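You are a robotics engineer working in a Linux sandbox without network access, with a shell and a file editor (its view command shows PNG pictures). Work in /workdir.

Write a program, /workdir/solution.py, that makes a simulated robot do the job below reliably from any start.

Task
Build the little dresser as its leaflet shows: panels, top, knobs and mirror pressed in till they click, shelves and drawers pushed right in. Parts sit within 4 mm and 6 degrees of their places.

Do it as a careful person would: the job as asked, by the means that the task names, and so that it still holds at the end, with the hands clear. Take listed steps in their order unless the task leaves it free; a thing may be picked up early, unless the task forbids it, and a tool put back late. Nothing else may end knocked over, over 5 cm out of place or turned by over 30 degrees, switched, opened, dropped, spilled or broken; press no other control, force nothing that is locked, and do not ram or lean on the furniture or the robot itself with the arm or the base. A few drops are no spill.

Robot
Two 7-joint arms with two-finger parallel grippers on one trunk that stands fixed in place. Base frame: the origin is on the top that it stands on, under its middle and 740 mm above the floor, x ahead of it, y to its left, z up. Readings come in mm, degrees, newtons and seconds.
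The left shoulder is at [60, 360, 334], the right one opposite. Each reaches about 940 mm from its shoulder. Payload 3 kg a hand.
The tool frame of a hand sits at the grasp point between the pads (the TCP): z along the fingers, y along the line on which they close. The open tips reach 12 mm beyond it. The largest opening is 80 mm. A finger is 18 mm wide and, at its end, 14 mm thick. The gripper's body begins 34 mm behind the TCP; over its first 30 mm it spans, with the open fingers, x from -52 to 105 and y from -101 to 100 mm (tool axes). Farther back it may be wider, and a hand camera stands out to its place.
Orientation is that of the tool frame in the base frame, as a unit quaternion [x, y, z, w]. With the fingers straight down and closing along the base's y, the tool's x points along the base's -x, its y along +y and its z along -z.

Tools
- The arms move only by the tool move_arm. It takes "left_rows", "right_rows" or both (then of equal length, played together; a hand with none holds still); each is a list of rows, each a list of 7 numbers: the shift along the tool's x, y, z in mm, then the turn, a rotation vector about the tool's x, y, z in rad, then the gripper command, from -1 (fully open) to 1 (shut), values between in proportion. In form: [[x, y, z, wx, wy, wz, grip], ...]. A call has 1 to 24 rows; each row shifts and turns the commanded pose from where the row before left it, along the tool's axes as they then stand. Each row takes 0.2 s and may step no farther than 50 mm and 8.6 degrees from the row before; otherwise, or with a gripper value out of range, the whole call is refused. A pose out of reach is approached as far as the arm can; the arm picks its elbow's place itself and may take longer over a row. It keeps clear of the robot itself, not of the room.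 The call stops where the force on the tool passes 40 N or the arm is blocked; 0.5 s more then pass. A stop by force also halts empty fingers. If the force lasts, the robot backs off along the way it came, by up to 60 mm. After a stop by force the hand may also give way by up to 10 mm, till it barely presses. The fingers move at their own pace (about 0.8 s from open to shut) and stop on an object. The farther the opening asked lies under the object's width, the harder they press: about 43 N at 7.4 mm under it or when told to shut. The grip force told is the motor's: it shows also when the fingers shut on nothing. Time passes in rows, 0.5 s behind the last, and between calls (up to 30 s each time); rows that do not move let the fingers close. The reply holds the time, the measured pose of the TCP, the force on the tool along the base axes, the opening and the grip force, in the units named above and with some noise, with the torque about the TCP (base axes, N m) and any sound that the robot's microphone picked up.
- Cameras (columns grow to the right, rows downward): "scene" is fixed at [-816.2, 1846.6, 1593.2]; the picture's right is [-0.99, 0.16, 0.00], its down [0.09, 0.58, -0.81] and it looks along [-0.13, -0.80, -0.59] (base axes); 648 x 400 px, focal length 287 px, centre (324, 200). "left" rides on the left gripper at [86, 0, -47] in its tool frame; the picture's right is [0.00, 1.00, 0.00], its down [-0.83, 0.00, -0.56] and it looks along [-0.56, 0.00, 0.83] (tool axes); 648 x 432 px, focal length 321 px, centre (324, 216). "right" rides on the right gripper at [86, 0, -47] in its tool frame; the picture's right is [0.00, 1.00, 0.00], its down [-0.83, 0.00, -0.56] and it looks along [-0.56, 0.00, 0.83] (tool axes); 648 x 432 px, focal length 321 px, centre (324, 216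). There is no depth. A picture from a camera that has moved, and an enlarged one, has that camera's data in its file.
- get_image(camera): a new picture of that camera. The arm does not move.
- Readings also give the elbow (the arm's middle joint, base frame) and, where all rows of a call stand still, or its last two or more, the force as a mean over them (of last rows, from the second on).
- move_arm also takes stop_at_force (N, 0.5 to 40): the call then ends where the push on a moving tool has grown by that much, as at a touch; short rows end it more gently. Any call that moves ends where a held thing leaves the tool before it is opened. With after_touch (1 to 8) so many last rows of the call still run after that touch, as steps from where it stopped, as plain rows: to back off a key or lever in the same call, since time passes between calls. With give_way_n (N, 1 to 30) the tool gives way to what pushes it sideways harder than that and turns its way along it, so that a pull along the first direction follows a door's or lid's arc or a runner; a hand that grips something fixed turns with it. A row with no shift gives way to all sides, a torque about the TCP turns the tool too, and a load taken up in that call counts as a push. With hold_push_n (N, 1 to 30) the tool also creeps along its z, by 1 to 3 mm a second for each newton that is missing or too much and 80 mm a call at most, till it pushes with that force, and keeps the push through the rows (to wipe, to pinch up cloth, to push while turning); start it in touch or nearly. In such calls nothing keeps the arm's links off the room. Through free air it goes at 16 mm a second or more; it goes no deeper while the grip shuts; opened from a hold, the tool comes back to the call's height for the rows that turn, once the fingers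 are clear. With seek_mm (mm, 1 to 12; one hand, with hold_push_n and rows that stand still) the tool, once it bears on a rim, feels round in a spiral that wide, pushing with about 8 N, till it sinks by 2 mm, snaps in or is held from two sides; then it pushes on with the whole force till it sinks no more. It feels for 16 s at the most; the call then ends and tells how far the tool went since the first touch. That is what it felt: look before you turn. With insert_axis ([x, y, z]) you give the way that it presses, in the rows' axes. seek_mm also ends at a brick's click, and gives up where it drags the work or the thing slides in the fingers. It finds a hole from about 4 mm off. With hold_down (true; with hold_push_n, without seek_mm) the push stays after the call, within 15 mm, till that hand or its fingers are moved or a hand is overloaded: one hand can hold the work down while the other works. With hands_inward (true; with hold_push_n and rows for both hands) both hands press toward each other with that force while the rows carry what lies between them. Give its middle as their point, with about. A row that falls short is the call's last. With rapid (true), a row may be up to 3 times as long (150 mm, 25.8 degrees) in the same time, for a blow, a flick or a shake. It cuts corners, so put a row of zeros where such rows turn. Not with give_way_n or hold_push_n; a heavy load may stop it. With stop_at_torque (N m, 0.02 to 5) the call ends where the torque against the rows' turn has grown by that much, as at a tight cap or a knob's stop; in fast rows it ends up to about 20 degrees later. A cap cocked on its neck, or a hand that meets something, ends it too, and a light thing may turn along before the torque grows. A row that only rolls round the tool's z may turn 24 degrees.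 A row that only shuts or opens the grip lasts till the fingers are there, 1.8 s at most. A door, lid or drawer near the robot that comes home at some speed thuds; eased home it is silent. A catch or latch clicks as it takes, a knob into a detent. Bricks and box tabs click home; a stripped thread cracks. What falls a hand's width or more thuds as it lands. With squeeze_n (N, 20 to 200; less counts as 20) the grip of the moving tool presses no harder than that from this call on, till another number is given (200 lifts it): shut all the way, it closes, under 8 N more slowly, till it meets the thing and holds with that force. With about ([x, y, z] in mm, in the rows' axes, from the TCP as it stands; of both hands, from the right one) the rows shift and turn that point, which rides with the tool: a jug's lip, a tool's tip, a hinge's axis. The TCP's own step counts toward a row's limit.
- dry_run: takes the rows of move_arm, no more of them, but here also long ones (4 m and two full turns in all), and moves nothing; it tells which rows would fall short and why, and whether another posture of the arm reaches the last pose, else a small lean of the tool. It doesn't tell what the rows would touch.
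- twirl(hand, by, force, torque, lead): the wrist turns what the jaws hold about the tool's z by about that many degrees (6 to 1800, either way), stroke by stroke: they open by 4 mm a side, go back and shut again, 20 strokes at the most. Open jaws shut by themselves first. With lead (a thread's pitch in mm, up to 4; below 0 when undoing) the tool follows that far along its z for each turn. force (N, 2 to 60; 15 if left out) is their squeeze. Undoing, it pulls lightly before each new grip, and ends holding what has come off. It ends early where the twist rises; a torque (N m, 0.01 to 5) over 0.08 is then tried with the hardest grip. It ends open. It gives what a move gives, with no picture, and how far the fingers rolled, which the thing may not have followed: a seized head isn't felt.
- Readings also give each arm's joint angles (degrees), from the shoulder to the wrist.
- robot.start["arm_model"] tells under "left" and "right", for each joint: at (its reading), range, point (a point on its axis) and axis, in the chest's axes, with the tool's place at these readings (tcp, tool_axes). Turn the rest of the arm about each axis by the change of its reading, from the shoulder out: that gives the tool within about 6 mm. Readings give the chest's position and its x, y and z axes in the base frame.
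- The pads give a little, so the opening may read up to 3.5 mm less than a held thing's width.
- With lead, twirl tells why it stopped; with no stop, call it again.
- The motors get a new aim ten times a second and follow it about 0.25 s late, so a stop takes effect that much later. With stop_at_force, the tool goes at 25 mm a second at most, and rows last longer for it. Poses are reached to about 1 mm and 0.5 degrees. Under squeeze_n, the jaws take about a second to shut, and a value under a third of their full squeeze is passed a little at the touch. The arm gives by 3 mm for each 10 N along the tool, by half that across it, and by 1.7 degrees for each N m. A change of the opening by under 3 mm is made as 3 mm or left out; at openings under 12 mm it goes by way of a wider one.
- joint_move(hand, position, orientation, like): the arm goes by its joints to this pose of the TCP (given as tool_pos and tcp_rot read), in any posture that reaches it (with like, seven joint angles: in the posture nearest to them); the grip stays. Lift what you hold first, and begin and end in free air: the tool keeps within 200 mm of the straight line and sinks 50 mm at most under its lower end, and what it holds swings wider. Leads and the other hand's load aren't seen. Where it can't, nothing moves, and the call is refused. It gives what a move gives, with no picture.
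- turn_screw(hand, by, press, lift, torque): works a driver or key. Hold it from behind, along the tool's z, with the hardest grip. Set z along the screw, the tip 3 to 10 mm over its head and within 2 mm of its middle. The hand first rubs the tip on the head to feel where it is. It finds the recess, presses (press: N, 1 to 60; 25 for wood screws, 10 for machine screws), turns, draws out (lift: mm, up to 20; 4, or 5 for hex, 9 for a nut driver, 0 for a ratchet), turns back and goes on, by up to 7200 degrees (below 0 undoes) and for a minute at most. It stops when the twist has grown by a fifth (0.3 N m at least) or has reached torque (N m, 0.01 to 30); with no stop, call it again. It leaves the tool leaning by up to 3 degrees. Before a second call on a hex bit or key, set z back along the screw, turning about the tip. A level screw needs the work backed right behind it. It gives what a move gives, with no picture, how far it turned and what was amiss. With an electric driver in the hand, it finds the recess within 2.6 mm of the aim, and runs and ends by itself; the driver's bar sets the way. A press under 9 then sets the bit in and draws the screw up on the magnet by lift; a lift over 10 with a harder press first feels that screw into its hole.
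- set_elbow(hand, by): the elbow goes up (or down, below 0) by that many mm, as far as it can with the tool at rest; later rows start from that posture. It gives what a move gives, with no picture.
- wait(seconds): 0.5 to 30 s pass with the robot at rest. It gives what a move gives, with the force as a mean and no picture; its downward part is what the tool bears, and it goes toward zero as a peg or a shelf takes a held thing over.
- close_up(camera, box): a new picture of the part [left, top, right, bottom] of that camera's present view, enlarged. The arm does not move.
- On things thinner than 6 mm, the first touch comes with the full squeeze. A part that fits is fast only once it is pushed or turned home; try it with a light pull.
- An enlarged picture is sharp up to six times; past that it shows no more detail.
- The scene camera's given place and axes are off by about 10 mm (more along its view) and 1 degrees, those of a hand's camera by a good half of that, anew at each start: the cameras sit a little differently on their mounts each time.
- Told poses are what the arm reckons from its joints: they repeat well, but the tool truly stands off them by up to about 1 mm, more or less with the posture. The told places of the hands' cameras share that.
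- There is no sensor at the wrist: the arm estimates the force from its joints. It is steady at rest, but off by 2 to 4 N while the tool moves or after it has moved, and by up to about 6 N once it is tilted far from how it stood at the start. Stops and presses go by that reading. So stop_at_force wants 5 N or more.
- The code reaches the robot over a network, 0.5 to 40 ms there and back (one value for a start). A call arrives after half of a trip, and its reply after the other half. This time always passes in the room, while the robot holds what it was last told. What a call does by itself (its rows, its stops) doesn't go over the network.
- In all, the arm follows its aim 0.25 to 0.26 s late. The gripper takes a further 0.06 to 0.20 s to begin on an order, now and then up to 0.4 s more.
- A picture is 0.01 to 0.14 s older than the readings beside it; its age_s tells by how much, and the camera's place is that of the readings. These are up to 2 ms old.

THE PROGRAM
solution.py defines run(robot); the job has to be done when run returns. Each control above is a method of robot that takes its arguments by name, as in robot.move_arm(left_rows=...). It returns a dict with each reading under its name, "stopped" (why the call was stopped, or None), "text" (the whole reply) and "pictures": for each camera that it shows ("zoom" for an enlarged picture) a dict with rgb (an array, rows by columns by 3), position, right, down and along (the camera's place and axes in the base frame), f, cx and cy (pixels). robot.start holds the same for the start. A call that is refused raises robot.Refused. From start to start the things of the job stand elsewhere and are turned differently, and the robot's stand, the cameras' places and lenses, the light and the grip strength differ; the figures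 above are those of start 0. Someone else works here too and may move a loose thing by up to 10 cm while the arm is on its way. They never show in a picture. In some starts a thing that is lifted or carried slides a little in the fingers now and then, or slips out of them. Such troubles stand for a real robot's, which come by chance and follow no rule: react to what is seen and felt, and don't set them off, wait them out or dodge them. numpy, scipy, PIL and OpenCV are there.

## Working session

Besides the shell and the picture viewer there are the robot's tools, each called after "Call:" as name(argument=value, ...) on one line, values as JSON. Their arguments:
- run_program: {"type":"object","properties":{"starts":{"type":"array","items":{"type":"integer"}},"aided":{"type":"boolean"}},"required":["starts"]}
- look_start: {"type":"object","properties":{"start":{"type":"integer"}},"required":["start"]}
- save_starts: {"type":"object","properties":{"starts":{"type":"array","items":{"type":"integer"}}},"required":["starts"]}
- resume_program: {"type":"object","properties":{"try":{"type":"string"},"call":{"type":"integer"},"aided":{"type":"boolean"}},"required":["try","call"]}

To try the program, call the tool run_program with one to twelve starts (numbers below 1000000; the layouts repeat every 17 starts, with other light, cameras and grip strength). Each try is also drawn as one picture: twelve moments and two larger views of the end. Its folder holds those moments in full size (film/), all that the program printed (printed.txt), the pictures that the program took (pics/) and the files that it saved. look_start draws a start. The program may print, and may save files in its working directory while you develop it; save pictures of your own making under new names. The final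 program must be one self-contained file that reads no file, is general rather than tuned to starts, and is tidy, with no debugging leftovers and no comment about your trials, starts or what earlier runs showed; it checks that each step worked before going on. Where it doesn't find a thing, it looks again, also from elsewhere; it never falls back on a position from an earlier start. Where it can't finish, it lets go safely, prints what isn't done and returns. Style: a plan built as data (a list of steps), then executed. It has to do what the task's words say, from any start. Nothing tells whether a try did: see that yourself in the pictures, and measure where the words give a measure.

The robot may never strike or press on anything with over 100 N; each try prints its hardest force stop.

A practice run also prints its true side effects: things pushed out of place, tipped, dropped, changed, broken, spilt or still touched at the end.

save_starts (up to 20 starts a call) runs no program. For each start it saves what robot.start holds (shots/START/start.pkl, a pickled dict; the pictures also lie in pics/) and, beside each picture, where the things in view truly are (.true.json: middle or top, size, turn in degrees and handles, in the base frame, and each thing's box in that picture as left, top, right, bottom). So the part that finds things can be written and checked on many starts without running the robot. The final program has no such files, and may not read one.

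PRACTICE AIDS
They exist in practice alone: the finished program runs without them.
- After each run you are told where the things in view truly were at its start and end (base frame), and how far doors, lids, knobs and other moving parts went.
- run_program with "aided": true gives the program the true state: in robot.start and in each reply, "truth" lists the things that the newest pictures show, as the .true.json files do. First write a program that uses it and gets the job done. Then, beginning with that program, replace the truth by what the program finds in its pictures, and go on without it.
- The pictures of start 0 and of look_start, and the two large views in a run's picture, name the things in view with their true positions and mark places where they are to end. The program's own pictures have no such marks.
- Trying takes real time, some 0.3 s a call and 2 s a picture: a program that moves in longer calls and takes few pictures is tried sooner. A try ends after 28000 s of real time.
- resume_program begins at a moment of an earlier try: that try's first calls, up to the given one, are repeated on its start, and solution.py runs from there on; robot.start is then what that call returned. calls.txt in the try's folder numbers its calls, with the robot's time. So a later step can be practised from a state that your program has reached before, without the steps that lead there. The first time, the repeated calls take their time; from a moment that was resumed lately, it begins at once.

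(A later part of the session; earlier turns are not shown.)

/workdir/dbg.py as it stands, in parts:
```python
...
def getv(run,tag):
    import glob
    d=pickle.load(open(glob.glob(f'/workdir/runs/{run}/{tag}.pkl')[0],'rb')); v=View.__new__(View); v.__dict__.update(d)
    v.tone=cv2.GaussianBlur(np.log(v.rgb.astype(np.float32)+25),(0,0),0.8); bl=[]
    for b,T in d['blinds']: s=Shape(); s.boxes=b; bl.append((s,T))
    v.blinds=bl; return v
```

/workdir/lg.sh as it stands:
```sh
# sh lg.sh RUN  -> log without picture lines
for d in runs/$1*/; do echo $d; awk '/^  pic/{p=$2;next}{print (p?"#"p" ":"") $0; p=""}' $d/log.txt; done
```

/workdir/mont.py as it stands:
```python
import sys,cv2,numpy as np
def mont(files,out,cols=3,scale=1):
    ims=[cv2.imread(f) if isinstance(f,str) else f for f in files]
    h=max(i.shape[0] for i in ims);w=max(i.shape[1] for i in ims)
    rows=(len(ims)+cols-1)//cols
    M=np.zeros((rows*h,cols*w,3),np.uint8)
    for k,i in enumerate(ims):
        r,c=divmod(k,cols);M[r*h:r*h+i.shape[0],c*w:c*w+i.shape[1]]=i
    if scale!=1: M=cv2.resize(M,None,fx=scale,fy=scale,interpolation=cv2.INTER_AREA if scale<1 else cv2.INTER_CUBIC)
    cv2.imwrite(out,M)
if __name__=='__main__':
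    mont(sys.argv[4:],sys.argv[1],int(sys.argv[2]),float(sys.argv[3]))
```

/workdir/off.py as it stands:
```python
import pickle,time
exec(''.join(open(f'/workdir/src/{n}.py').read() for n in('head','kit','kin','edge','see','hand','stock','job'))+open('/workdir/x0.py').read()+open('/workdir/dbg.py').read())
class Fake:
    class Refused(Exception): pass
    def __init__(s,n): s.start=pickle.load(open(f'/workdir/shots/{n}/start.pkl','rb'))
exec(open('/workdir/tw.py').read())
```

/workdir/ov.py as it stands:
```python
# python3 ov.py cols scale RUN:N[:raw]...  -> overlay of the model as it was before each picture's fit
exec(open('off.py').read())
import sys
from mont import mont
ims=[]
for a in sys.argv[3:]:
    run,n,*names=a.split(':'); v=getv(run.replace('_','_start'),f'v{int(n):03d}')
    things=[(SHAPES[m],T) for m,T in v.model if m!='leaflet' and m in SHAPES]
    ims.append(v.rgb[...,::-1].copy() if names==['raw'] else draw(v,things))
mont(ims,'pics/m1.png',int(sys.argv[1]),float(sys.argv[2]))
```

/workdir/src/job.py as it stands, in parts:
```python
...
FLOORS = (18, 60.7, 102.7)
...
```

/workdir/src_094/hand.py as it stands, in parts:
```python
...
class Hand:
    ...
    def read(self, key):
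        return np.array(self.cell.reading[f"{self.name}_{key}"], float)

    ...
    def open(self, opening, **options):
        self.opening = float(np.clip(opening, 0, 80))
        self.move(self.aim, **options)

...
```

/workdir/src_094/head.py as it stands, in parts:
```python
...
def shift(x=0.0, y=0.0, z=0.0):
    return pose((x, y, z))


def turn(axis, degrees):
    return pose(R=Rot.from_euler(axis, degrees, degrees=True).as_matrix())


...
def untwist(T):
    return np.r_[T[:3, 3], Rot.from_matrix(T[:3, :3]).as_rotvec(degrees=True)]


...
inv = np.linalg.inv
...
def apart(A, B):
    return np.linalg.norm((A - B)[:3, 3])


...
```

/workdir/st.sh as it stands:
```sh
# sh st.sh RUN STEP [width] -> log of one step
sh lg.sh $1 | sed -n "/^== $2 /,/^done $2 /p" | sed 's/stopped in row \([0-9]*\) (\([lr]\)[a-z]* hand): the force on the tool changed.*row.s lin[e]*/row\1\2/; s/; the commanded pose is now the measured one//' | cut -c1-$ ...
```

```bash
cd /workdir && for d in runs/08[3479]_start* runs/09[045]_start*; do n=$(awk '/^== 17/{f=1} /^== 18/{f=0} f' $d/log.txt | grep -c "^seek"); e=$(awk '/^== 17/{f=1} /^== 18/{f=0} f' $d/log.txt | grep -c "^entered"); fr=$(grep "^front" $d/log.txt | tail -3 | awk '{printf "%s/%s/%s ",$3,$5,$6}'); if [ "$e" -gt 1 ]; then echo $d entered $e seeks $n $fr; fi; done; echo; grep -h "^front" runs/08[3479]_start*/log.txt runs/09[045]_start*/log.txt | awk 'NR%3==1{print $6}' | sort -n | awk '{a[NR]=$1} END{print a[1],a[int(NR/4)],a[int(NR/2)],a[int(NR*.75)],a[int(NR*.9)],a[NR],NR}'; sed -n 160,330p src/job.py
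```

```text
runs/089_start120 entered 2 seeks 1 0.56/0.68/2.02 0.66/0.67/1.11 0.64/0.65/0.82
runs/095_start156 entered 11 seeks 8 0.53/0.53/1.01 0.66/0.66/0.63 0.69/0.69/0.27

0.32 0.95 1.13 1.32 2.08 3.78 79
        super().__init__(robot)
        self.grips, self.failures, self.homes, self.visited, self.latest, self.origin = {}, [], {}, [], None, None

    @property
    def tilting(self):
        """Whether a hand has the dresser in a grip for tipping it."""
        return self.dresser.parent in self.hands and any(self.grips[self.dresser.parent].T is grip.T for grip in TIP_GRIPS)

    @contextmanager
    def supposing(self, part, T, parent=None):
        was = part.local, part.parent
        part.put(T, parent)
        try:
            yield
        finally:
            part.local, part.parent = was

    def load(self, part, grip):
        return [(shape, inv(grip.T) @ T) for shape, T in self.room.riders(part)]

    def lift(self, part):
        return lifting(70 if part.root is part and not (part.astray and part.name in PLATES) else 155)

    def pick_way(self, part, grip, motion):
        """Tool poses: for the last look, at the grip, and on with the part."""
        return [part.T @ grip.T @ shift(z=-90)] + [T @ grip.T for T in [part.T] + motion(part.T)]

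    def lead(self, part, spot, height):
        """The part's pose at a height over its spot. A side keeps off the back panel till it is nearly down."""
        T = spot.T if spot.seat is None else self.dresser.T @ spot.seat
        return shift(*(-6 * (part.name == "side" and height > 12) * self.dresser.T[:3, 1])) @ shift(z=height) @ T

    def place_way(self, part, grip, spot):
        """Tool poses: over the spot, where the fingers let go, and away."""
        heights = (70, 0) if spot.seat is None else (KINDS[part.name].clear, grip.short)
        way = [self.lead(part, spot, height) @ grip.T for height in heights]
        return way + [way[-1] @ shift(z=-70)]

    def pickup(self, hand, part, grip, motion, lets_go=False):
        """The option of taking a part with this hand and grip, if there is one."""
        way = self.pick_way(part, grip, motion)
        way += [way[-1] @ shift(z=-105)] * lets_go
        if min(T[2, 3] + 20 for T in way) < 0 or way[0][2, 2] > -0.2:
            return None
        spare = hand.fits(way[:2], grip.opening, [part.root])
        spare = spare > 0 and min(spare, hand.fits(way[1:], grip.opening, [part.root], skip=[part]))
        postures = spare > 0 and hand.postures(way, self.load(part, grip), [part] * lets_go)
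        return Option(grip.cost + postures[0][0] + 1 / (spare + 1), hand, grip, postures, None) if postures else None

    def placing(self, pick, part, spot):
        """The option pick, continued to a spot, if that can be done."""
        way, load = self.place_way(part, pick.grip, spot), self.load(part, pick.grip)
        if not handy(way[0], spot):
            return None
        near = [] if spot.seat is None else [self.dresser]
        spare = pick.hand.fits(way[:2], pick.grip.opening, near, load, [part])
        spare = spare > 0 and min(spare, pick.hand.fits(way[1:], pick.grip.opening, near, skip=[part]))
        postures = spare > 0 and pick.hand.postures(way, load, [part])
        return pick._replace(cost=pick.cost + postures[0][0] + spot.cost + 1 / (spare + 1), spot=spot) if postures else None

    def grips_of(self, part):
        """The grips on a part, the cheapest first. The dresser is taken by its top or, without that, by its back."""
        if part is not self.dresser:
            return self.ranked(KINDS[part.name].grips + KINDS[part.name].spare * part.astray, part)
        fitted = {thing.name: thing.local for thing in self.room.things if thing.parent is part and thing.fitted}
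        name, grips = ("top", boss_grips()) if "top" in fitted else ("back", PANEL_GRIPS)
        return self.ranked([grip._replace(T=fitted[name] @ grip.T, short=None) for grip in grips if name in fitted], part)

    def ranked(self, grips, part):
        """The grips by their cost, which is raised where one like it has just failed on this part."""
        misses = lambda grip: sum(thing is part and np.abs(untwist(inv(T) @ grip.T)).max() < 14 for thing, T in self.failures)
        return sorted((grip._replace(cost=grip.cost + 4 * misses(grip)) for grip in grips), key=lambda grip: grip.cost)

    def takeable(self, part):
        return any(self.picks(part, self.grips_of(part)))

    def picks(self, part, grips):
        """The ways of taking a part, or the one in which it is held."""
        if part.parent in self.hands:
            return [Option(0, part.parent, self.grips[part.parent]._replace(T=inv(part.local)), None, None)]
        return filter(None, (self.pickup(hand, part, grip, self.lift(part)) for grip in grips for hand in self.hands))

    def transfer(self, part, spots, enough=99):
        """The best option of getting a part to one of the spots in one grip; the search ends with enough spots that will do."""
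        found, picks = [], None
        for spot in spots:
            if picks is None:
                ending = spot.T if spot.seat is None else self.dresser.T @ spot.seat
                grips = [grip for grip in self.grips_of(part) if handy(ending @ grip.T, spot) and (spot.seat is None or grip.short is not None)]
                picks = self.picks(part, grips)
            picks, these = itertools.tee(picks)
            options, tried = [], 0
            for tried, pick in enumerate(itertools.islice(these, 12), 1):
                if pick.grip.cost + spot.cost + 3.5 > min((option.cost for option in found + options), default=np.inf):
                    break
                if spot.seat is None or pick.grip.short is not None:
                    options += filter(None, [self.placing(pick, part, spot)])
            if options and spot.check():
                found.append(min(options, key=lambda option: option.cost))
            if len(found) >= enough or not tried:
                break
        return min(found, key=lambda option: option.cost, default=None)

    def seats(self, name, seat):
        """The spots in which a part may fill a seat. A knob's is wherever its drawer has settled."""
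        holes = [drawer.local @ shift(y=18.5) for drawer in self.all("drawer") if drawer.fitted and name == "knob"]
        seat = next((hole for hole in holes if apart(hole, seat) < 8), seat)
        return [Spot(None, seat @ turn("z", a)) for a in KINDS[name].turns]

    def free_spots(self, part, rest, outline, rating, check):
        """Spots where a part may be set down as rest has it, with bare table under the points outline; the best rated first."""
        x, y, yaw = np.mgrid[40:620:20, -560:960:20, 0:360:15].reshape(3, -1)
        ground, spare = self.room.ground([part, *self.hands]), np.full(len(x), 45.0)
        c, s = np.cos(np.radians(yaw)), np.sin(np.radians(yaw))
        for u, v in outline:
            spare = np.minimum(spare, ground(np.c_[x + c * u - s * v, y + s * u + c * v, 0 * c]))
            x, y, yaw, c, s, spare = (values[spare > 7] for values in (x, y, yaw, c, s, spare))
        places = np.tile(HERE, (len(x), 1, 1))
        places[:, :2] = np.transpose([[c, -s, 0 * c, x], [s, c, 0 * c, y]], (2, 0, 1))
        costs = rating(places @ rest) + 25 / spare if len(x) else spare
        for _ in range(60):
            if not np.isfinite(costs).any():
                return
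            k = costs.argmin()
            yield Spot(places[k] @ rest, None, costs[k], lambda T=places[k] @ rest: self.holds_with(part, T, check))
            costs[(np.hypot(x - x[k], y - y[k]) < 45) & (np.abs((yaw - yaw[k] + 180) % 360 - 180) < 25)] += 3
            costs[k] = np.inf

    def holds_with(self, part, T, check):
        with self.supposing(part, T):
            return bool(check())

    def remoteness(self, places, best):
        """How awkward places are for the arms: far from the best distance to either base, or close to one."""
        distances = np.array([np.linalg.norm(places - hand.arm.points[0, :2], axis=1) for hand in self.hands])
        return (((distances - best) / 130) ** 2).min(0) + (300 - distances.min(0)).clip(0) / 30

    def stages(self, part, rest, check, tumbles=False):
        """Spots where a part can be set down to be gripped anew; with room to fall over if it tumbles."""
        def rating(places):
            away = lambda T: np.linalg.norm((places - T)[:, :2, 3], axis=1)
            futile = (away(part.T) < 35) & (np.abs(places - part.T)[:, :3, :3].max((1, 2)) < 0.35) & (part.parent is None)
            return self.remoteness(places[:, :2, 3], 520) + away(part.T) / 300 + away(self.dresser.T) / 400 \
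                + 10 * futile + sum(3 * (away(T) < 80) for T in self.visited)
        outline = apply(rest, self.room.whole(part).skin(25))[:, :2]
        if tumbles:
            outline = outline.mean(0) + max(part.shape.half.max() + 15, 35) * np.mgrid[-1:1:7j, -1:1:7j].reshape(2, -1).T
        return self.free_spots(part, rest, np.unique(outline.round(-1), axis=0), rating, check)

    def push_option(self, part):
        """The best way to set the closed fingertips on a part."""
        head = (0, 18.5 * (part.name == "drawer"), 12 if part.name == "top" else self.room.whole(part).boxes[:, 1, 2].max())
        grips = pinches(np.add(head, (0, 0, 14)), (0, 90), [0], 0, 0)
        if KINDS[part.name].clicks and self.room.need:
            grips += pinches(np.add(head, (0, 0, 16.7)), [0], (-25, 25, -40, 40), 0, 0)
        options = list(filter(None, (self.pickup(hand, part, grip, lambda T: []) for hand in self.hands for grip in grips)))
        if not options:
            raise Cramped(f"no hand gets at the {part.name}")
        return min(options, key=lambda option: option.cost)

    def tip_option(self, motion):
        options = [self.pickup(hand, self.dresser, grip, motion, True) for hand in self.hands for grip in self.ranked(TIP_GRIPS, self.dresser)]
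        return min(filter(None, options), key=lambda option: option.cost, default=None)

    def sites(self):
        """Spots where the dresser can be laid on its back, with all its seats in reach."""
        def rating(places):
            way = [tipped(a) @ TIP_GRIPS[0].T for a in range(0, 91, 15)]
            way = [way[0] @ shift(z=-90), *way, way[-1] @ shift(z=-90)]
            middles = (places @ tipped(90) @ shift(z=80))[:, :2, 3]
            return self.remoteness(middles, 480) + np.min([hand.screen(places, way, 58, [self.dresser]) for hand in self.hands], 0)
```

```bash
cd /workdir && sed -n 330,530p src/job.py; cat src/main.py
```

```text
            return self.remoteness(middles, 480) + np.min([hand.screen(places, way, 58, [self.dresser]) for hand in self.hands], 0)
        outline = list(itertools.product(np.linspace(-68, 68, 6), np.linspace(-56, 120, 9)))
        return self.free_spots(self.dresser, HERE, outline, rating, self.workable)

    def workable(self):
        """Whether the dresser can be laid down where it stands, and be filled there."""
        arc = [self.dresser.T @ tipped(a) for a in (0, 30, 60, 70, 80, 90)]
        if self.room.gap(placed(arc, skin_balls(self.room.riders(self.dresser), 20)), self.room.bodies([self.dresser]), lift=50).min() < 6:
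            return False
        if arc[0][2, 2] < 0.99 or not self.tip_option(tipping(0, 90)):
            return False
        with self.supposing(self.dresser, arc[-1]):
            near = [part for part in self.loose("shelf") + self.loose("drawer") if apart(part.T, arc[-1] @ shift(z=80)) < 300]
            return all(map(self.takeable, near)) and self.fillable()

    def fillable(self):
        return all(self.reachable(step.part, step.seat) for step in FILLING if self.loose(step.part))

    def loose(self, name):
        return [part for part in self.all(name) if not part.fitted]

    def reachable(self, name, seat):
        """Whether some hand can put a part of this kind into a seat, even one that it had to take lying down."""
        part = self.loose(name)[0]
        if name == "shelf":
            return self.transfer(part, self.seats(name, seat), 1)
        picks = [Option(0, hand, grip, None, None) for grip in KINDS[name].grips if grip.short for hand in self.hands]
        return any(self.placing(pick, part, spot) for pick in picks for spot in self.seats(name, seat))

    def next_move(self, part, seat):
        """The option that seats a part or, failing that, brings it a step nearer to that."""
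        seating = lambda enough=1: self.transfer(part, self.seats(part.name, seat), enough)
        raising = lambda enough=1: self.transfer(part, self.stages(part, STANDING_DRAWER, seating), enough)
        aslant = lambda: any(self.picks(part, [grip for grip in self.grips_of(part) if 0.5 < -grip.T[2, 2] < 0.9]))
        if part.name == "drawer":
            return seating(99) or raising(2) or self.transfer(part, self.stages(part, LYING_DRAWER, aslant), 2)
        flat = shift(z=part.shape.half[1]) @ turn("x", np.copysign(90, part.T[2, 1])) @ shift(*-part.shape.middle)
        rest = {"top": HERE, "knob": shift(z=2.5 * (part.parent in self.hands)) @ LYING_KNOB}.get(part.name, flat if part.astray and part.name != "shelf" else None)
        return seating(99) or rest is not None and self.transfer(part, self.stages(part, rest, seating), 1)

    def unloading(self, part):
        """The option of leaving a part on the table anyhow, to be taken anew from where it then lies. A plate is made to fall flat."""
        for pick in itertools.islice(self.picks(part, self.grips_of(part)), 6):
            for tilt in (35, 20) if edge_on(part, pick.grip) else (0, 20):
                rest = turn("x", tilt) @ DOWN @ inv(pick.grip.T)
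                corners = apply(rest, part.shape.boxes.reshape(-1, 3))
                for spot in self.stages(part, shift(*-corners.mean(0)[:2], -corners[:, 2].min()) @ rest, lambda: True, True):
                    option = self.placing(pick, part, spot._replace(tumbles=True))
                    if option:
                        return option

    def detours(self, part, goal):
        """Places by way of which the footing of a part gets to goal, with the part clear of all else; the most direct first."""
        start, rng, bodies = footing(part), np.random.default_rng(0), self.room.bodies([part])
        outline = skin_balls([(shape, inv(start) @ part.T @ T) for shape, T in self.room.riders(part)], 15)
        for spread in range(160):
            via = shift(*rng.normal(0, spread, 2)) @ start @ turn("z", rng.normal(0, spread))
            spare = self.room.gap(placed(trace([start, via, goal], 8, 6), outline), bodies, lift=50)
            if spare.min() >= min(3, spare[0] - 1):
                yield via

    def skimming(self, option, part):
        """The option and the motion for carrying a thing to its spot just off the table, where that will do."""
        if option.spot.seat is None and not part.parent and min(part.T[2, 2], option.spot.T[2, 2]) > 0.999 and part.T[2, 3] < 2:
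            start, goal = footing(part), level(option.spot.T @ inv(part.T) @ footing(part))
            for via in itertools.islice(self.detours(part, goal), 12):
                motion = lambda T: [shift(z=12) @ place @ inv(start) @ T for place in trace([start, via, goal], 30, 8)]
                pick = self.pickup(option.hand, part, option.grip, motion, True)
                if pick:
                    return pick, motion
        return None, None

    def sliding(self, part, goal):
        """An option and its motion for sliding a flat shelf along till its footing is at goal."""
        start, face = footing(part), turn("x", 90 * np.sign(part.T[2, 1])) @ shift(z=-44)
        grips = [grip for y in (0, -22, 22) for grip in pinches((0, y, 15), [90], [0], 0, 76, rest=face)]
        grips += [grip for x in (0, -25, 25) for grip in pinches((x, 0, 15), [0], [0], 0, 52, rest=face)]
        for via in itertools.islice(self.detours(part, goal), 4):
            motion = lambda T: [place @ inv(start) @ T for place in (via, goal)]
            option = next(filter(None, (self.pickup(hand, part, grip, motion, True) for grip in grips for hand in self.hands)), None)
            if option:
                return option, motion
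        return None, None

    def touches(self, part, points, headings, lean, back=None):
        """Grips with the closed fingertips all but on a part: they aim at the points, and come along their own axis or from the direction back."""
        for point, heading, roll in itertools.product(points, headings, (0, 180, 90, 270)):
            tool = shift(*point) @ turn("z", heading) @ turn("y", lean) @ shift(z=12) @ DOWN @ turn("z", roll)
            tools = [shift(*k * (-tool[:3, 2] if back is None else back)) @ tool for k in range(0, 110, 2)]
            gaps = self.room.gap(placed(tools, finger_balls(0)), [(part.shape, part.T)], False)
            if gaps.min() < 0 and gaps[-1] > 3:
                yield Grip(inv(part.T) @ tools[np.flatnonzero(gaps <= 3)[-1] + 1], 0, 0, 0, None)

    def drags(self, part):
        """(grip, hand) for pressing the closed fingertips on a part that lies flat, the most central first."""
        thin = part.shape.half.argmin()
        if part.shape.round or abs(part.T[2, thin]) < 0.8:
            return []
        offsets = sorted(itertools.product(*[[0] if axis == thin else (0, -0.6, 0.6) for axis in range(3)]), key=np.linalg.norm)
        points = apply(part.T, part.shape.middle + part.shape.half * offsets)
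        grips = itertools.chain(self.touches(part, points, (0, 30, 60), 0), self.touches(part, points, range(0, 360, 30), 25))
        pairs = ((grip, hand) for grip in grips for hand in self.hands if self.pickup(hand, part, grip, lambda T: []))
        return list(itertools.islice(pairs, 70))

    def escapes(self, part):
        """Straight shifts of a part, the best first: to where it can be taken, or else to where it has room and has not been."""
        ground, bodies, skin = self.room.ground([part, *self.hands]), self.room.bodies([part]), skin_balls([(part.shape, part.T)], 15)
        here, lying, ways = footing(part), bedded(part.shape, part.T, 35, 60), []
        for heading, far in itertools.product(range(0, 360, 20), (50, 90, 140, 200, 270)):
            way = far * (here @ turn("z", heading))[:3, 0]
            spare = self.room.gap(placed([shift(*k * way) for k in np.linspace(0, 1, far // 8)], skin), bodies, lift=50)
            if spare.min() > min(spare[0], 0) - 8 and spare[-1] > min(spare[0], 3) and all(apart(shift(*way) @ here, T) > 45 for T in self.visited):
                takeable = self.holds_with(part, shift(*way) @ lying, lambda: spare[-1] > 3 and self.takeable(part))
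                cost = self.remoteness((here[:3, 3] + way)[None, :2], 480)[0] - ground(skin[:, :3] + way).mean() / 4 + far / 100 - 20 * takeable
                ways.append((cost, way))
        return [way for _, way in sorted(ways, key=lambda pair: pair[0])]

    def pushes(self, part, way):
        """Where the closed fingertips may be set against a part to push it along way."""
        middle, heading = apply(part.T, part.shape.middle), np.degrees(np.arctan2(way[1], way[0]))
        return [grip for rise, lean in itertools.product((-1, 15, -12), (0, -20))
                for grip in self.touches(part, [(*middle[:2], max(middle[2] + rise, 1 - lean / 5))], [heading], lean, -unit(way))]

    def shoving(self, part):
        """For getting a part out of a tight place: an option, its motion, and whether the fingertips drag the part or push it.

        A part that lies on something is rather pushed, as dragging takes that along."""
        drags, ways = self.drags(part), self.escapes(part)
        tries = list(itertools.product(ways, (True, False) if part.name in PLATES else (False, True)))
        if apply(part.T, part.shape.middle)[2] > part.shape.half.min() + 8:
            tries.sort(key=lambda pair: pair[1])
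        for way, dragging in tries:
            motion = lambda T: [shift(*way) @ T]
            for grip, hand in drags if dragging else itertools.product(self.pushes(part, way), self.hands):
                option = self.pickup(hand, part, grip, motion, True)
                if option:
                    return option, motion, dragging
        return None, None, False

    def pry_option(self, part):
        options = [self.pickup(hand, part, grip, prying, True) for hand in self.hands for grip in self.ranked(PRY_GRIPS, part)]
        return min(filter(None, options), key=lambda option: option.cost, default=None)

    def backstops(self, part):
        """The footings along the panel block at which a shelf can be stood up, first the near ones where that has not been tried."""
        block, ground = self.all("panel block")[0], self.room.ground([part, *self.hands])
        effort = lambda place: apart(place, footing(part)) + 100 * sum(apart(place, T) < 25 for T in self.visited)
        for place in sorted((block.T @ turn("z", a) @ T for a in (0, 180) for T in BACKSTOPS), key=effort):
            if ground(apply(place @ shift(y=-8) @ FLAT_SHELF, SHELF.skin(15))).min() > 3 \
                    and self.holds_with(part, place @ FLAT_SHELF, lambda: self.pry_option(part)) \
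                    and self.holds_with(part, place @ UPRIGHT_SHELF, lambda: any(self.picks(part, SHELF_GRIPS))):
                yield place

    def is_seated(self, part, seat):
        """Whether a part sticks in a seat, home or not."""
        offs = [untwist(inv(self.dresser.T @ spot.seat) @ part.T) for spot in self.seats(part.name, seat)]
        return any((np.abs(off) < (3, 7 if part.name == "drawer" else 3, KINDS[part.name].entry - 3, 7, 7, 16)).all() for off in offs)

    def asides(self, block, check):
        """Spots for a block that leave it near its first place."""
        places = [self.homes.get(block, block.T) @ shift(x, y) for x, y in ((-36, 0), (36, 0), (-25, -25), (25, 25), (-25, 25), (25, -25), (0, 0))]
        bare = lambda: self.room.gap(placed([block.T], skin_balls([(block.shape, HERE)], 8)), self.room.bodies([block]), lift=50)[0] > 2
        return [Spot(T, None, 0, lambda T=T: self.holds_with(block, T, lambda: bare() and check())) for T in places]

    def clearings(self, parts, seat):
        """(option, thing) for moving a thing that keeps the hands from one of the parts or from their seat."""
        if parts[0].parent in self.hands or not self.room.need:
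            return
        block, dresser = self.all("knob block")[0], self.dresser
        hemmed = [part for part in parts if not self.takeable(part)]
        checks = [lambda: self.transfer(parts[0], self.seats(parts[0].name, seat), 1)]
        for part in hemmed:
            if apart(part.T, block.T) < 150:
                yield self.transfer(block, self.asides(block, partial(self.takeable, part)), 1), block
            if apart(footing(part), dresser.T) < 220:
                checks.append(partial(self.takeable, part))
        for check in checks * int(dresser.T[2, 2] > 0.9):
            yield self.transfer(dresser, itertools.islice(self.stages(dresser, HERE, check), 20), 1), dresser

    def shunting(self, parts):
        """An option and its motion for sliding the lying dresser to where it can be filled and raised, and lets the hands at these parts."""
        dresser, centre = self.dresser, level(self.dresser.T @ shift(z=80))
        near = [part for part in parts if apart(footing(part), centre) < 250]
        good = lambda: all(map(self.takeable, near)) and self.tip_option(tipping(90, 0)) and self.fillable()
        if leaning(dresser.T) < 45 or any(hand.held for hand in self.hands) or good():
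            return None, None
        skin, bodies = skin_balls([(self.room.whole(dresser), dresser.T)], 15), self.room.bodies([dresser])
        for yaw, far, heading in itertools.product((0, -20, 20), (50, 80, 120), range(0, 360, 30)):
            goal = shift(*far * turn("z", heading)[:3, 0]) @ centre @ turn("z", yaw)
            way = [place @ inv(centre) for place in trace([centre, goal], 15, 5)]
            spare, motion = self.room.gap(placed(way, skin), bodies, lift=50), lambda T: [step @ T for step in way[1:]]
            if spare.min() >= min(4, spare[0] - 1) and self.holds_with(dresser, way[-1] @ dresser.T, good):
                option = self.tip_option(motion)
                if option:
                    return option, motion
        return None, None


# ---------------------------------------------------------------- building

class Builder(Planner):


def run(robot):
    builder, todo, repeats = Builder(robot), list(PLAN), 2
    while todo and builder.attempt(todo[0]):
        if todo.pop(0) is FILLING[-1] and builder.loose("drawer") and repeats:
            todo[:0], repeats = FILLING, repeats - 1
    if todo:
        builder.give_up()
        print("Not done:", "; ".join(step.words for step in todo))
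    else:
        print("Not done: a drawer does not stay in" if builder.loose("drawer") else "The dresser is built.")
```

```bash
cd /workdir && timeout 200 python3 ov.py 3 0.8 095_150:86:raw 095_150:87:raw 095_150:88:raw 095_150:88 095_150:100:raw 095_150:114:raw; sh st.sh 095_start150 11 | tail -32 | cut -c1-170
```

```text
  press 6.99 8.30
  STOP 1159.70 row2r 8 [50.1 15.9 3.0 132.7 0.0 30.9 67.2] [373.7 62.1 124.3 -22.3 -178.1 -1.4] [-0.8 -0.1 0.7]
  press 7.09 5.30
  STOP 1162.80 row3r 8 [49.9 16.0 3.0 132.6 0.1 31.0 67.0] [375.8 61.1 124.0 -22.3 -178.2 -1.3] [-3.6 -0.6 2.8]
  press 6.99 6.50
  STOP 1166.50 row3r 8 [50.1 15.9 3.1 132.8 -0.1 30.9 67.4] [373.3 62.5 124.1 -22.3 -178.2 -1.3] [-0.7 -1.1 1.6]
pushed 5.99 []
TROUBLE the drawer is not home
#102 adjust drawer 0.84 [-0.1 0.1 -0.2 -0.1 0.0 0.1]
measure plinth 0.75 [-0.3 0.0 -0.1 0.1 0.0 -0.2]
adjust drawer 0.84 [0.0 -0.3 0.1 -0.1 0.1 0.2]
  STOP 1174.00 stopped in row 10 (right hand): the force on the tool changed by as much as was asked; the commanded pose now lies on the row's li 8 [52.6 15.7 0.8 133.0 0
  press 7.25 2.70
  press 7.15 7.40
  STOP 1177.50 row2r 8 [52.3 15.9 1.0 132.6 0.7 31.3 66.7] [373.5 61.8 124.0 -22.1 -178.2 -0.7] [-2.2 0.2 0.9]
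  press 6.95 3.90
  press 6.95 6.70
pushed 5.95 []
TROUBLE the drawer is not home
#103 adjust drawer 0.82 [1.3 -1.5 9.9 0.1 0.0 0.8]
measure plinth 0.70 [0.8 0.2 0.1 0.0 -0.0 0.2]
adjust drawer 0.83 [-0.3 0.8 -0.1 0.0 -0.0 -0.1]
TROUBLE the drawer is not where it was
#107 again drawer [373.4 72.1 0.0] 4 0.48 10.92 [391.9 57.7 111.2 -1.2 -4.1 75.9]
#110 again drawer [441.1 -378.7 0.0] 4 0.53 29.36 [489.5 -391.3 64.0 -77.2 35.5 -33.2]
TROUBLE no grip gets the drawer to its place
carry drawer right 14.08 [-67.5 7.0 -2.5 41.8 100.8 100.8] False
#111 measure drawer 0.27 [-1.9 -2.5 -0.1 0.0 -0.0 -0.0]
TROUBLE the drawer is not where it was
#114 again drawer [456.9 -443.0 0.0] 3 0.53 25.34 [493.8 -381.6 26.8 -93.6 39.5 -32.5]
TROUBLE no grip gets the drawer to its place
done 11 False clock 1283.10 cpu 84.09
```

View /workdir/pics/m1.png

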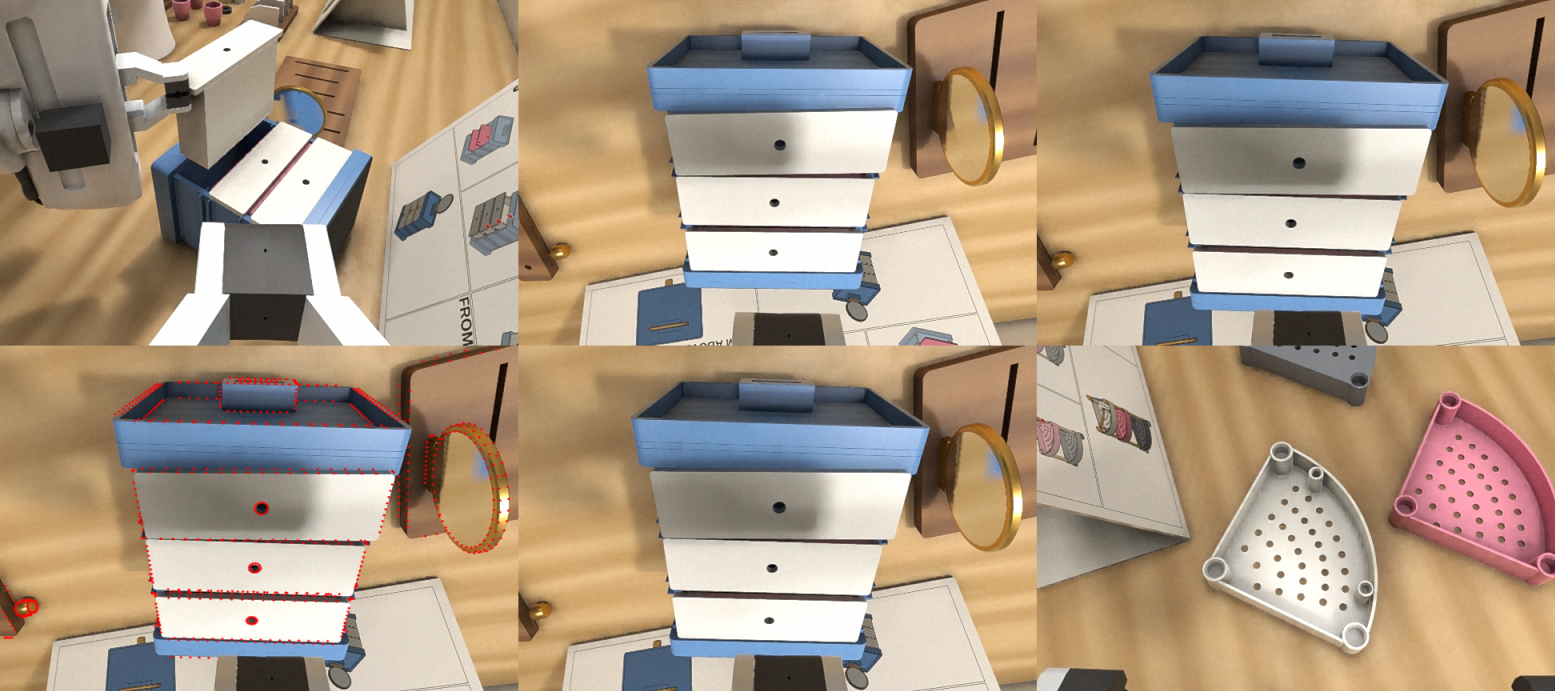

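```bash
cd /workdir && cat > t14.py <<'E'
exec(open('off.py').read())
for n in (87,88,89,90,95,100,102,103):
    v=getv('095_start150',f'v{n:03d}')
    P=[T for m,T in v.model if m=='plinth'][0]
    print(n,[untwist(inv(P@shift(0,-52,z+.5)@turn('x',90))@T).round(1) for z in FLOORS for m,T in v.model if m=='drawer' and apart(T,P@shift(0,-52,z))<34 and abs((inv(P)@T)[2,3]-z)<10])
E
timeout 100 python3 t14.py; grep -c "" runs/*/log.txt | wc -l; grep -l "drawer is not home" runs/0[6-9]*/log.txt | while read f; do echo $f $(grep -c "drawer is not home" $f); done
```

```text
87 [array([ 0.2, -0.5,  0. ,  0.1,  0.4,  0.1]), array([ 0.6,  0.4,  0. ,  0. ,  0.1, -0.1]), array([ 0. , -0. , 30.4,  0. ,  0. , -0. ])]
88 [array([ 0.2, -0.5,  0. ,  0.1,  0.4,  0.1]), array([ 0.6,  0.4,  0. ,  0. ,  0.1, -0.1]), array([2.7, 1.2, 7.1, 0.1, 0.1, 1.2])]
89 [array([ 0.2, -0.5,  0. ,  0.1,  0.4,  0.1]), array([ 0.6,  0.4,  0. ,  0. ,  0.1, -0.1]), array([2.9, 1.2, 6.6, 0.3, 0. , 1.2])]
90 [array([ 0.2, -0.5,  0. ,  0.1,  0.4,  0.1]), array([ 0.6,  0.4,  0. ,  0. ,  0.1, -0.1]), array([ 2.8,  1.3,  6.4,  0.4, -0.1,  1.3])]
95 [array([ 0.2, -0.5,  0. ,  0.1,  0.4,  0.1]), array([ 0.6,  0.4,  0. ,  0. ,  0.1, -0.1]), array([ 3.1,  1.7,  6.4,  0.3, -0.1,  0.9])]
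100 [array([ 0.2, -0.5,  0. ,  0.1,  0.4,  0.1]), array([ 0.6,  0.4,  0. ,  0. ,  0.1, -0.1]), array([ 2.2,  1.5,  6.5,  0.3, -0.3,  1.2])]
102 [array([ 0.2, -0.5,  0. ,  0.1,  0.4,  0.1]), array([ 0.6,  0.4,  0. ,  0. ,  0.1, -0.1]), array([ 2.5,  1.7,  6.5,  0.2, -0.2,  1. ])]
103 [array([ 0.2, -0.5,  0. ,  0.1,  0.4,  0.1]), array([ 0.6,  0.4,  0. ,  0. ,  0.1, -0.1]), array([ 2.4,  1.6,  6.5,  0.1, -0.1,  1.2])]
231
runs/095_start150/log.txt 11
```

```bash
cd /workdir && cat e1.py rs2.py x0.py; grep -n "" runs/095_start150/calls.txt | awk -F'[: ]+' '1' | sed -n 1,5p; awk '$0 ~ /91[0-9]\.|92[0-9]\./' runs/095_start150/calls.txt | cut -c1-150 | head -30
```

```text
import os,json,traceback,signal
def _alarm(*a): raise RuntimeError('too slow')
def run(robot):
    cfg=json.load(open('/workdir/cfg.json')); b=Builder(robot); first=0; k=-1
    DROP.update(cfg.get('drop',{})); DRNG[0]=np.random.default_rng(int(abs(robot.start['left_tool_pos'][0])*10)+cfg.get('seed',0))
    if robot.start['clock']>1 and 'resume' in cfg: cfg=min(cfg['resume'],key=lambda c:abs(c['clock']-robot.start['clock']))
    if robot.start['clock']>1: first=cfg['step']; restore(b,cfg['state'])
    try:
        todo=[(k,PLAN[k]) for k in cfg.get('steps',range(len(PLAN))) if first<=k<=cfg.get('last',99)]; rep=2
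        while todo:
            k,step=todo.pop(0)
            try: signal.signal(signal.SIGALRM,_alarm); signal.alarm(900)
            except ValueError: pass
            t=time.process_time(); log('==',k,step.words); ok=b.attempt(step); dump(b,f'state{k+1}.pkl'); log('done',k,ok,'clock',b.reading['clock'],'cpu',time.process_time()-t); flush()
            if not ok: print('FAILED',k); b.give_up(); break
            if step is FILLING[-1] and b.loose('drawer') and rep: rep-=1; print('REDO'); todo[:0]=list(enumerate(FILLING,6))
        if os.path.exists('/workdir/exp.py'): exec(open('/workdir/exp.py').read(),globals()|{'b':b})
    except Trouble as e: log('TROUBLE',e); print('TROUBLE',k,e)
    except Exception: print(traceback.format_exc()[-900:])
    try: signal.alarm(0)
    except ValueError: pass
    flush()
def flush(): open('log.txt','w').write('\n'.join(LOG))
# python3 rs2.py RUN:K:STEP:LAST ... -> cfg with several resume points
import sys,json,pickle
out=[]
for a in sys.argv[1:]:
    run,k,step,last=a.split(':'); d=f'/workdir/runs/{run}/'; st=pickle.load(open(d+f'state{k}.pkl','rb'))
    L=[l.split() for l in open(d+'calls.txt') if l.strip() and l.split()[0].isdigit()]
    print(run,st['clock'],[l[:3] for l in L if abs(float(l[1])-st['clock'])<0.06])
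    out.append(dict(clock=st['clock'],state=d+f'state{k}.pkl',step=int(step),last=int(last)))
json.dump(dict(resume=out),open('/workdir/cfg.json','w'))
# ---- experiment helpers
import pickle,time
np.set_printoptions(precision=2,suppress=True,linewidth=200)
def st(h,tag=''):
    l=h.cell.reading
    extra=[x for x in l['text'].split('\n') if not any(x.startswith(p) for p in('left','right','chest','head','clock','stops so'))]
    print(tag,l['clock'],h.T[:3,3],'F',h.read('ft_force'),'M',h.read('moment'),'w',h.width,[e[:60] for e in extra])
def keep(v,tag): pickle.dump({k:x for k,x in v.__dict__.items() if k not in('tone','blinds')}|{'blinds':[(s.boxes,T) for s,T in v.blinds]},open(tag+'.pkl','wb')); return v
CAMERA=pose((86,0,-47),np.array([[0,1,0],[-0.8265,0,-0.563],[-0.563,0,0.8265]]).T)
def watch(h,target,dist,az,el):
    a,e=np.radians([az,el]); al=np.array([np.cos(a)*np.cos(e),np.sin(a)*np.cos(e),-np.sin(e)]); rt=np.array([np.sin(a),-np.cos(a),0])
    o=[]
    for roll in (0,90,180,270):
        T=pose(np.array(target)-dist*al,np.array([rt,np.cross(al,rt),al]).T)@turn('z',roll)@inv(CAMERA); T[:3,:3]=Rot.from_matrix(T[:3,:3]).as_matrix()
        if h.fits([T,T],h.opening,margin=20)>0: o+=[(c+(roll>0),q,T) for c,q in h.postures([T],beside=h.other.q)[:1]]
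    if not o: print('cannot watch'); return False
    c,q,T=min(o,key=lambda x:x[0]); h.enter([T],[(c,q)],beside=1); return True
_call=Cell.call
DROP={}; COUNT={}; DRNG=[np.random.default_rng(0)]
def inject(s,control,kw):
    for h in s.hands:
        p=h.held
        if not p: COUNT.pop(h,None); continue
        if not DROP.get(p.name) or not (h.name+'_rows' in kw or kw.get('hand')==h.name): continue
        COUNT[h]=COUNT.get(h,DRNG[0].integers(1,5))-1
        if COUNT[h]>0: continue
        DROP[p.name]-=1; key=h.name+'_rows'
        if key in kw and len(kw[key])>2: _call(s,control,**{**kw,key:kw[key][:DRNG[0].integers(2,len(kw[key])+1)]})
        g=1-min(80,h.width+14)/40; log('INJECT',p.name,untwist(p.T))
        _call(s,'move_arm',**{key:[[0]*6+[g]]*5}); r=_call(s,'move_arm',**{key:[[0]*6+[1]]*5}); s.reading=r=dict(r,stopped='injected'); return r
def _c(s,control,**kw):
    try:
        r=inject(s,control,kw)
        if r: return r
        r=_call(s,control,**kw)
        if r['stopped']: log('  STOP',r['clock'],r['stopped'][:130].replace('the readings are from after the stop',''),kw.get('stop_at_force'),*[x for h in s.hands if h.name+'_rows' in kw for x in (np.degrees(h.q),untwist(h.T),h.read('ft_force'))])
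        odd=[x for x in r['text'].split('\n') if not any(x.startswith(p) for p in('left','right','chest','head','clock','stop','heard: snap'))]
        if odd and control!='joint_move': log('  TEXT',r['clock'],[x[:150] for x in odd])
        return r
    except s.robot.Refused as e:
        log('  REFUSED',control,str(e)[:60],{k:np.round(v,2).tolist() if k!='hand' else v for k,v in kw.items() if 'rows' not in k},[np.round(np.degrees(h.q)).tolist() for h in s.hands]); raise
Cell.call=_c
def fmt(x):
    if isinstance(x,(float,np.floating)): return f'{x:.2f}'
    if isinstance(x,np.ndarray): return '['+' '.join(f'{v:.1f}' for v in x.ravel())+']'
    return str(x)
LOG=[]
def log(*a): LOG.append(' '.join(map(fmt,a)))
NPIC=[0]; _look=Hand.look
def _l(s,*a,**k):
    v=_look(s,*a,**k); NPIC[0]+=1; v.model=[(t.name,t.T) for t in s.room.things[2:]]; keep(v,f'v{NPIC[0]:03d}'); log('  pic',NPIC[0]); return v
Hand.look=_l
def dump(b,f):
    ts=b.room.things; ix=lambda p:None if p is None else p.name if isinstance(p,Hand) else ts.index(p)
    pickle.dump(dict(things=[(t.name,t.local,ix(t.parent),t.fitted) for t in ts],astray=[t.astray for t in ts],remote=b.room.remote,hands=[(h.mount,h.tint,h.camera,h.opening,h.aim) for h in b.hands],clock=b.reading['clock'],reading={k:v for k,v in b.reading.items() if k not in('pictures','truth')}),open(f,'wb'))
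def restore(b,f):
    d=pickle.load(open(f,'rb')); b.room.remote=d['remote'] if 'remote' in d else 150.*(d['clutter'][...,0]<=0); b.room.assume(0)
    for n,T,p,fi in d['things'][2:]: b.add(n,T).fitted=fi
    for t,(n,T,p,fi) in zip(b.room.things,d['things']): t.parent=None if p is None else b.room.things[p] if isinstance(p,int) else b.hands[p=='right']
    b.dresser=b.all('plinth')[0]
    for t,a in zip(b.room.things,d.get('astray',[])): t.astray=a
    for h,x in zip(b.hands,d['hands']): h.mount,h.tint,h.camera,h.opening,h.aim=x
    return d
1:1 2.2 s move_arm
2:2 5.3 s move_arm
3:3 6.7 s joint_move
4:4 8.1 s joint_move
5:5 9.5 s joint_move
734 910.6 s move_arm
735 911.7 s move_arm
736 912.6 s move_arm
737 913.6 s move_arm
738 915.0 s joint_move
739 917.1 s joint_move
740 918.5 s joint_move
741 920.6 s joint_move
742 921.8 s joint_move
743 923.0 s joint_move
744 924.2 s joint_move
745 925.0 s move_arm
746 925.0 s dry_run
747 925.0 s close_up
748 926.6 s move_arm
749 929.1 s move_arm
750 929.8 s move_arm
```

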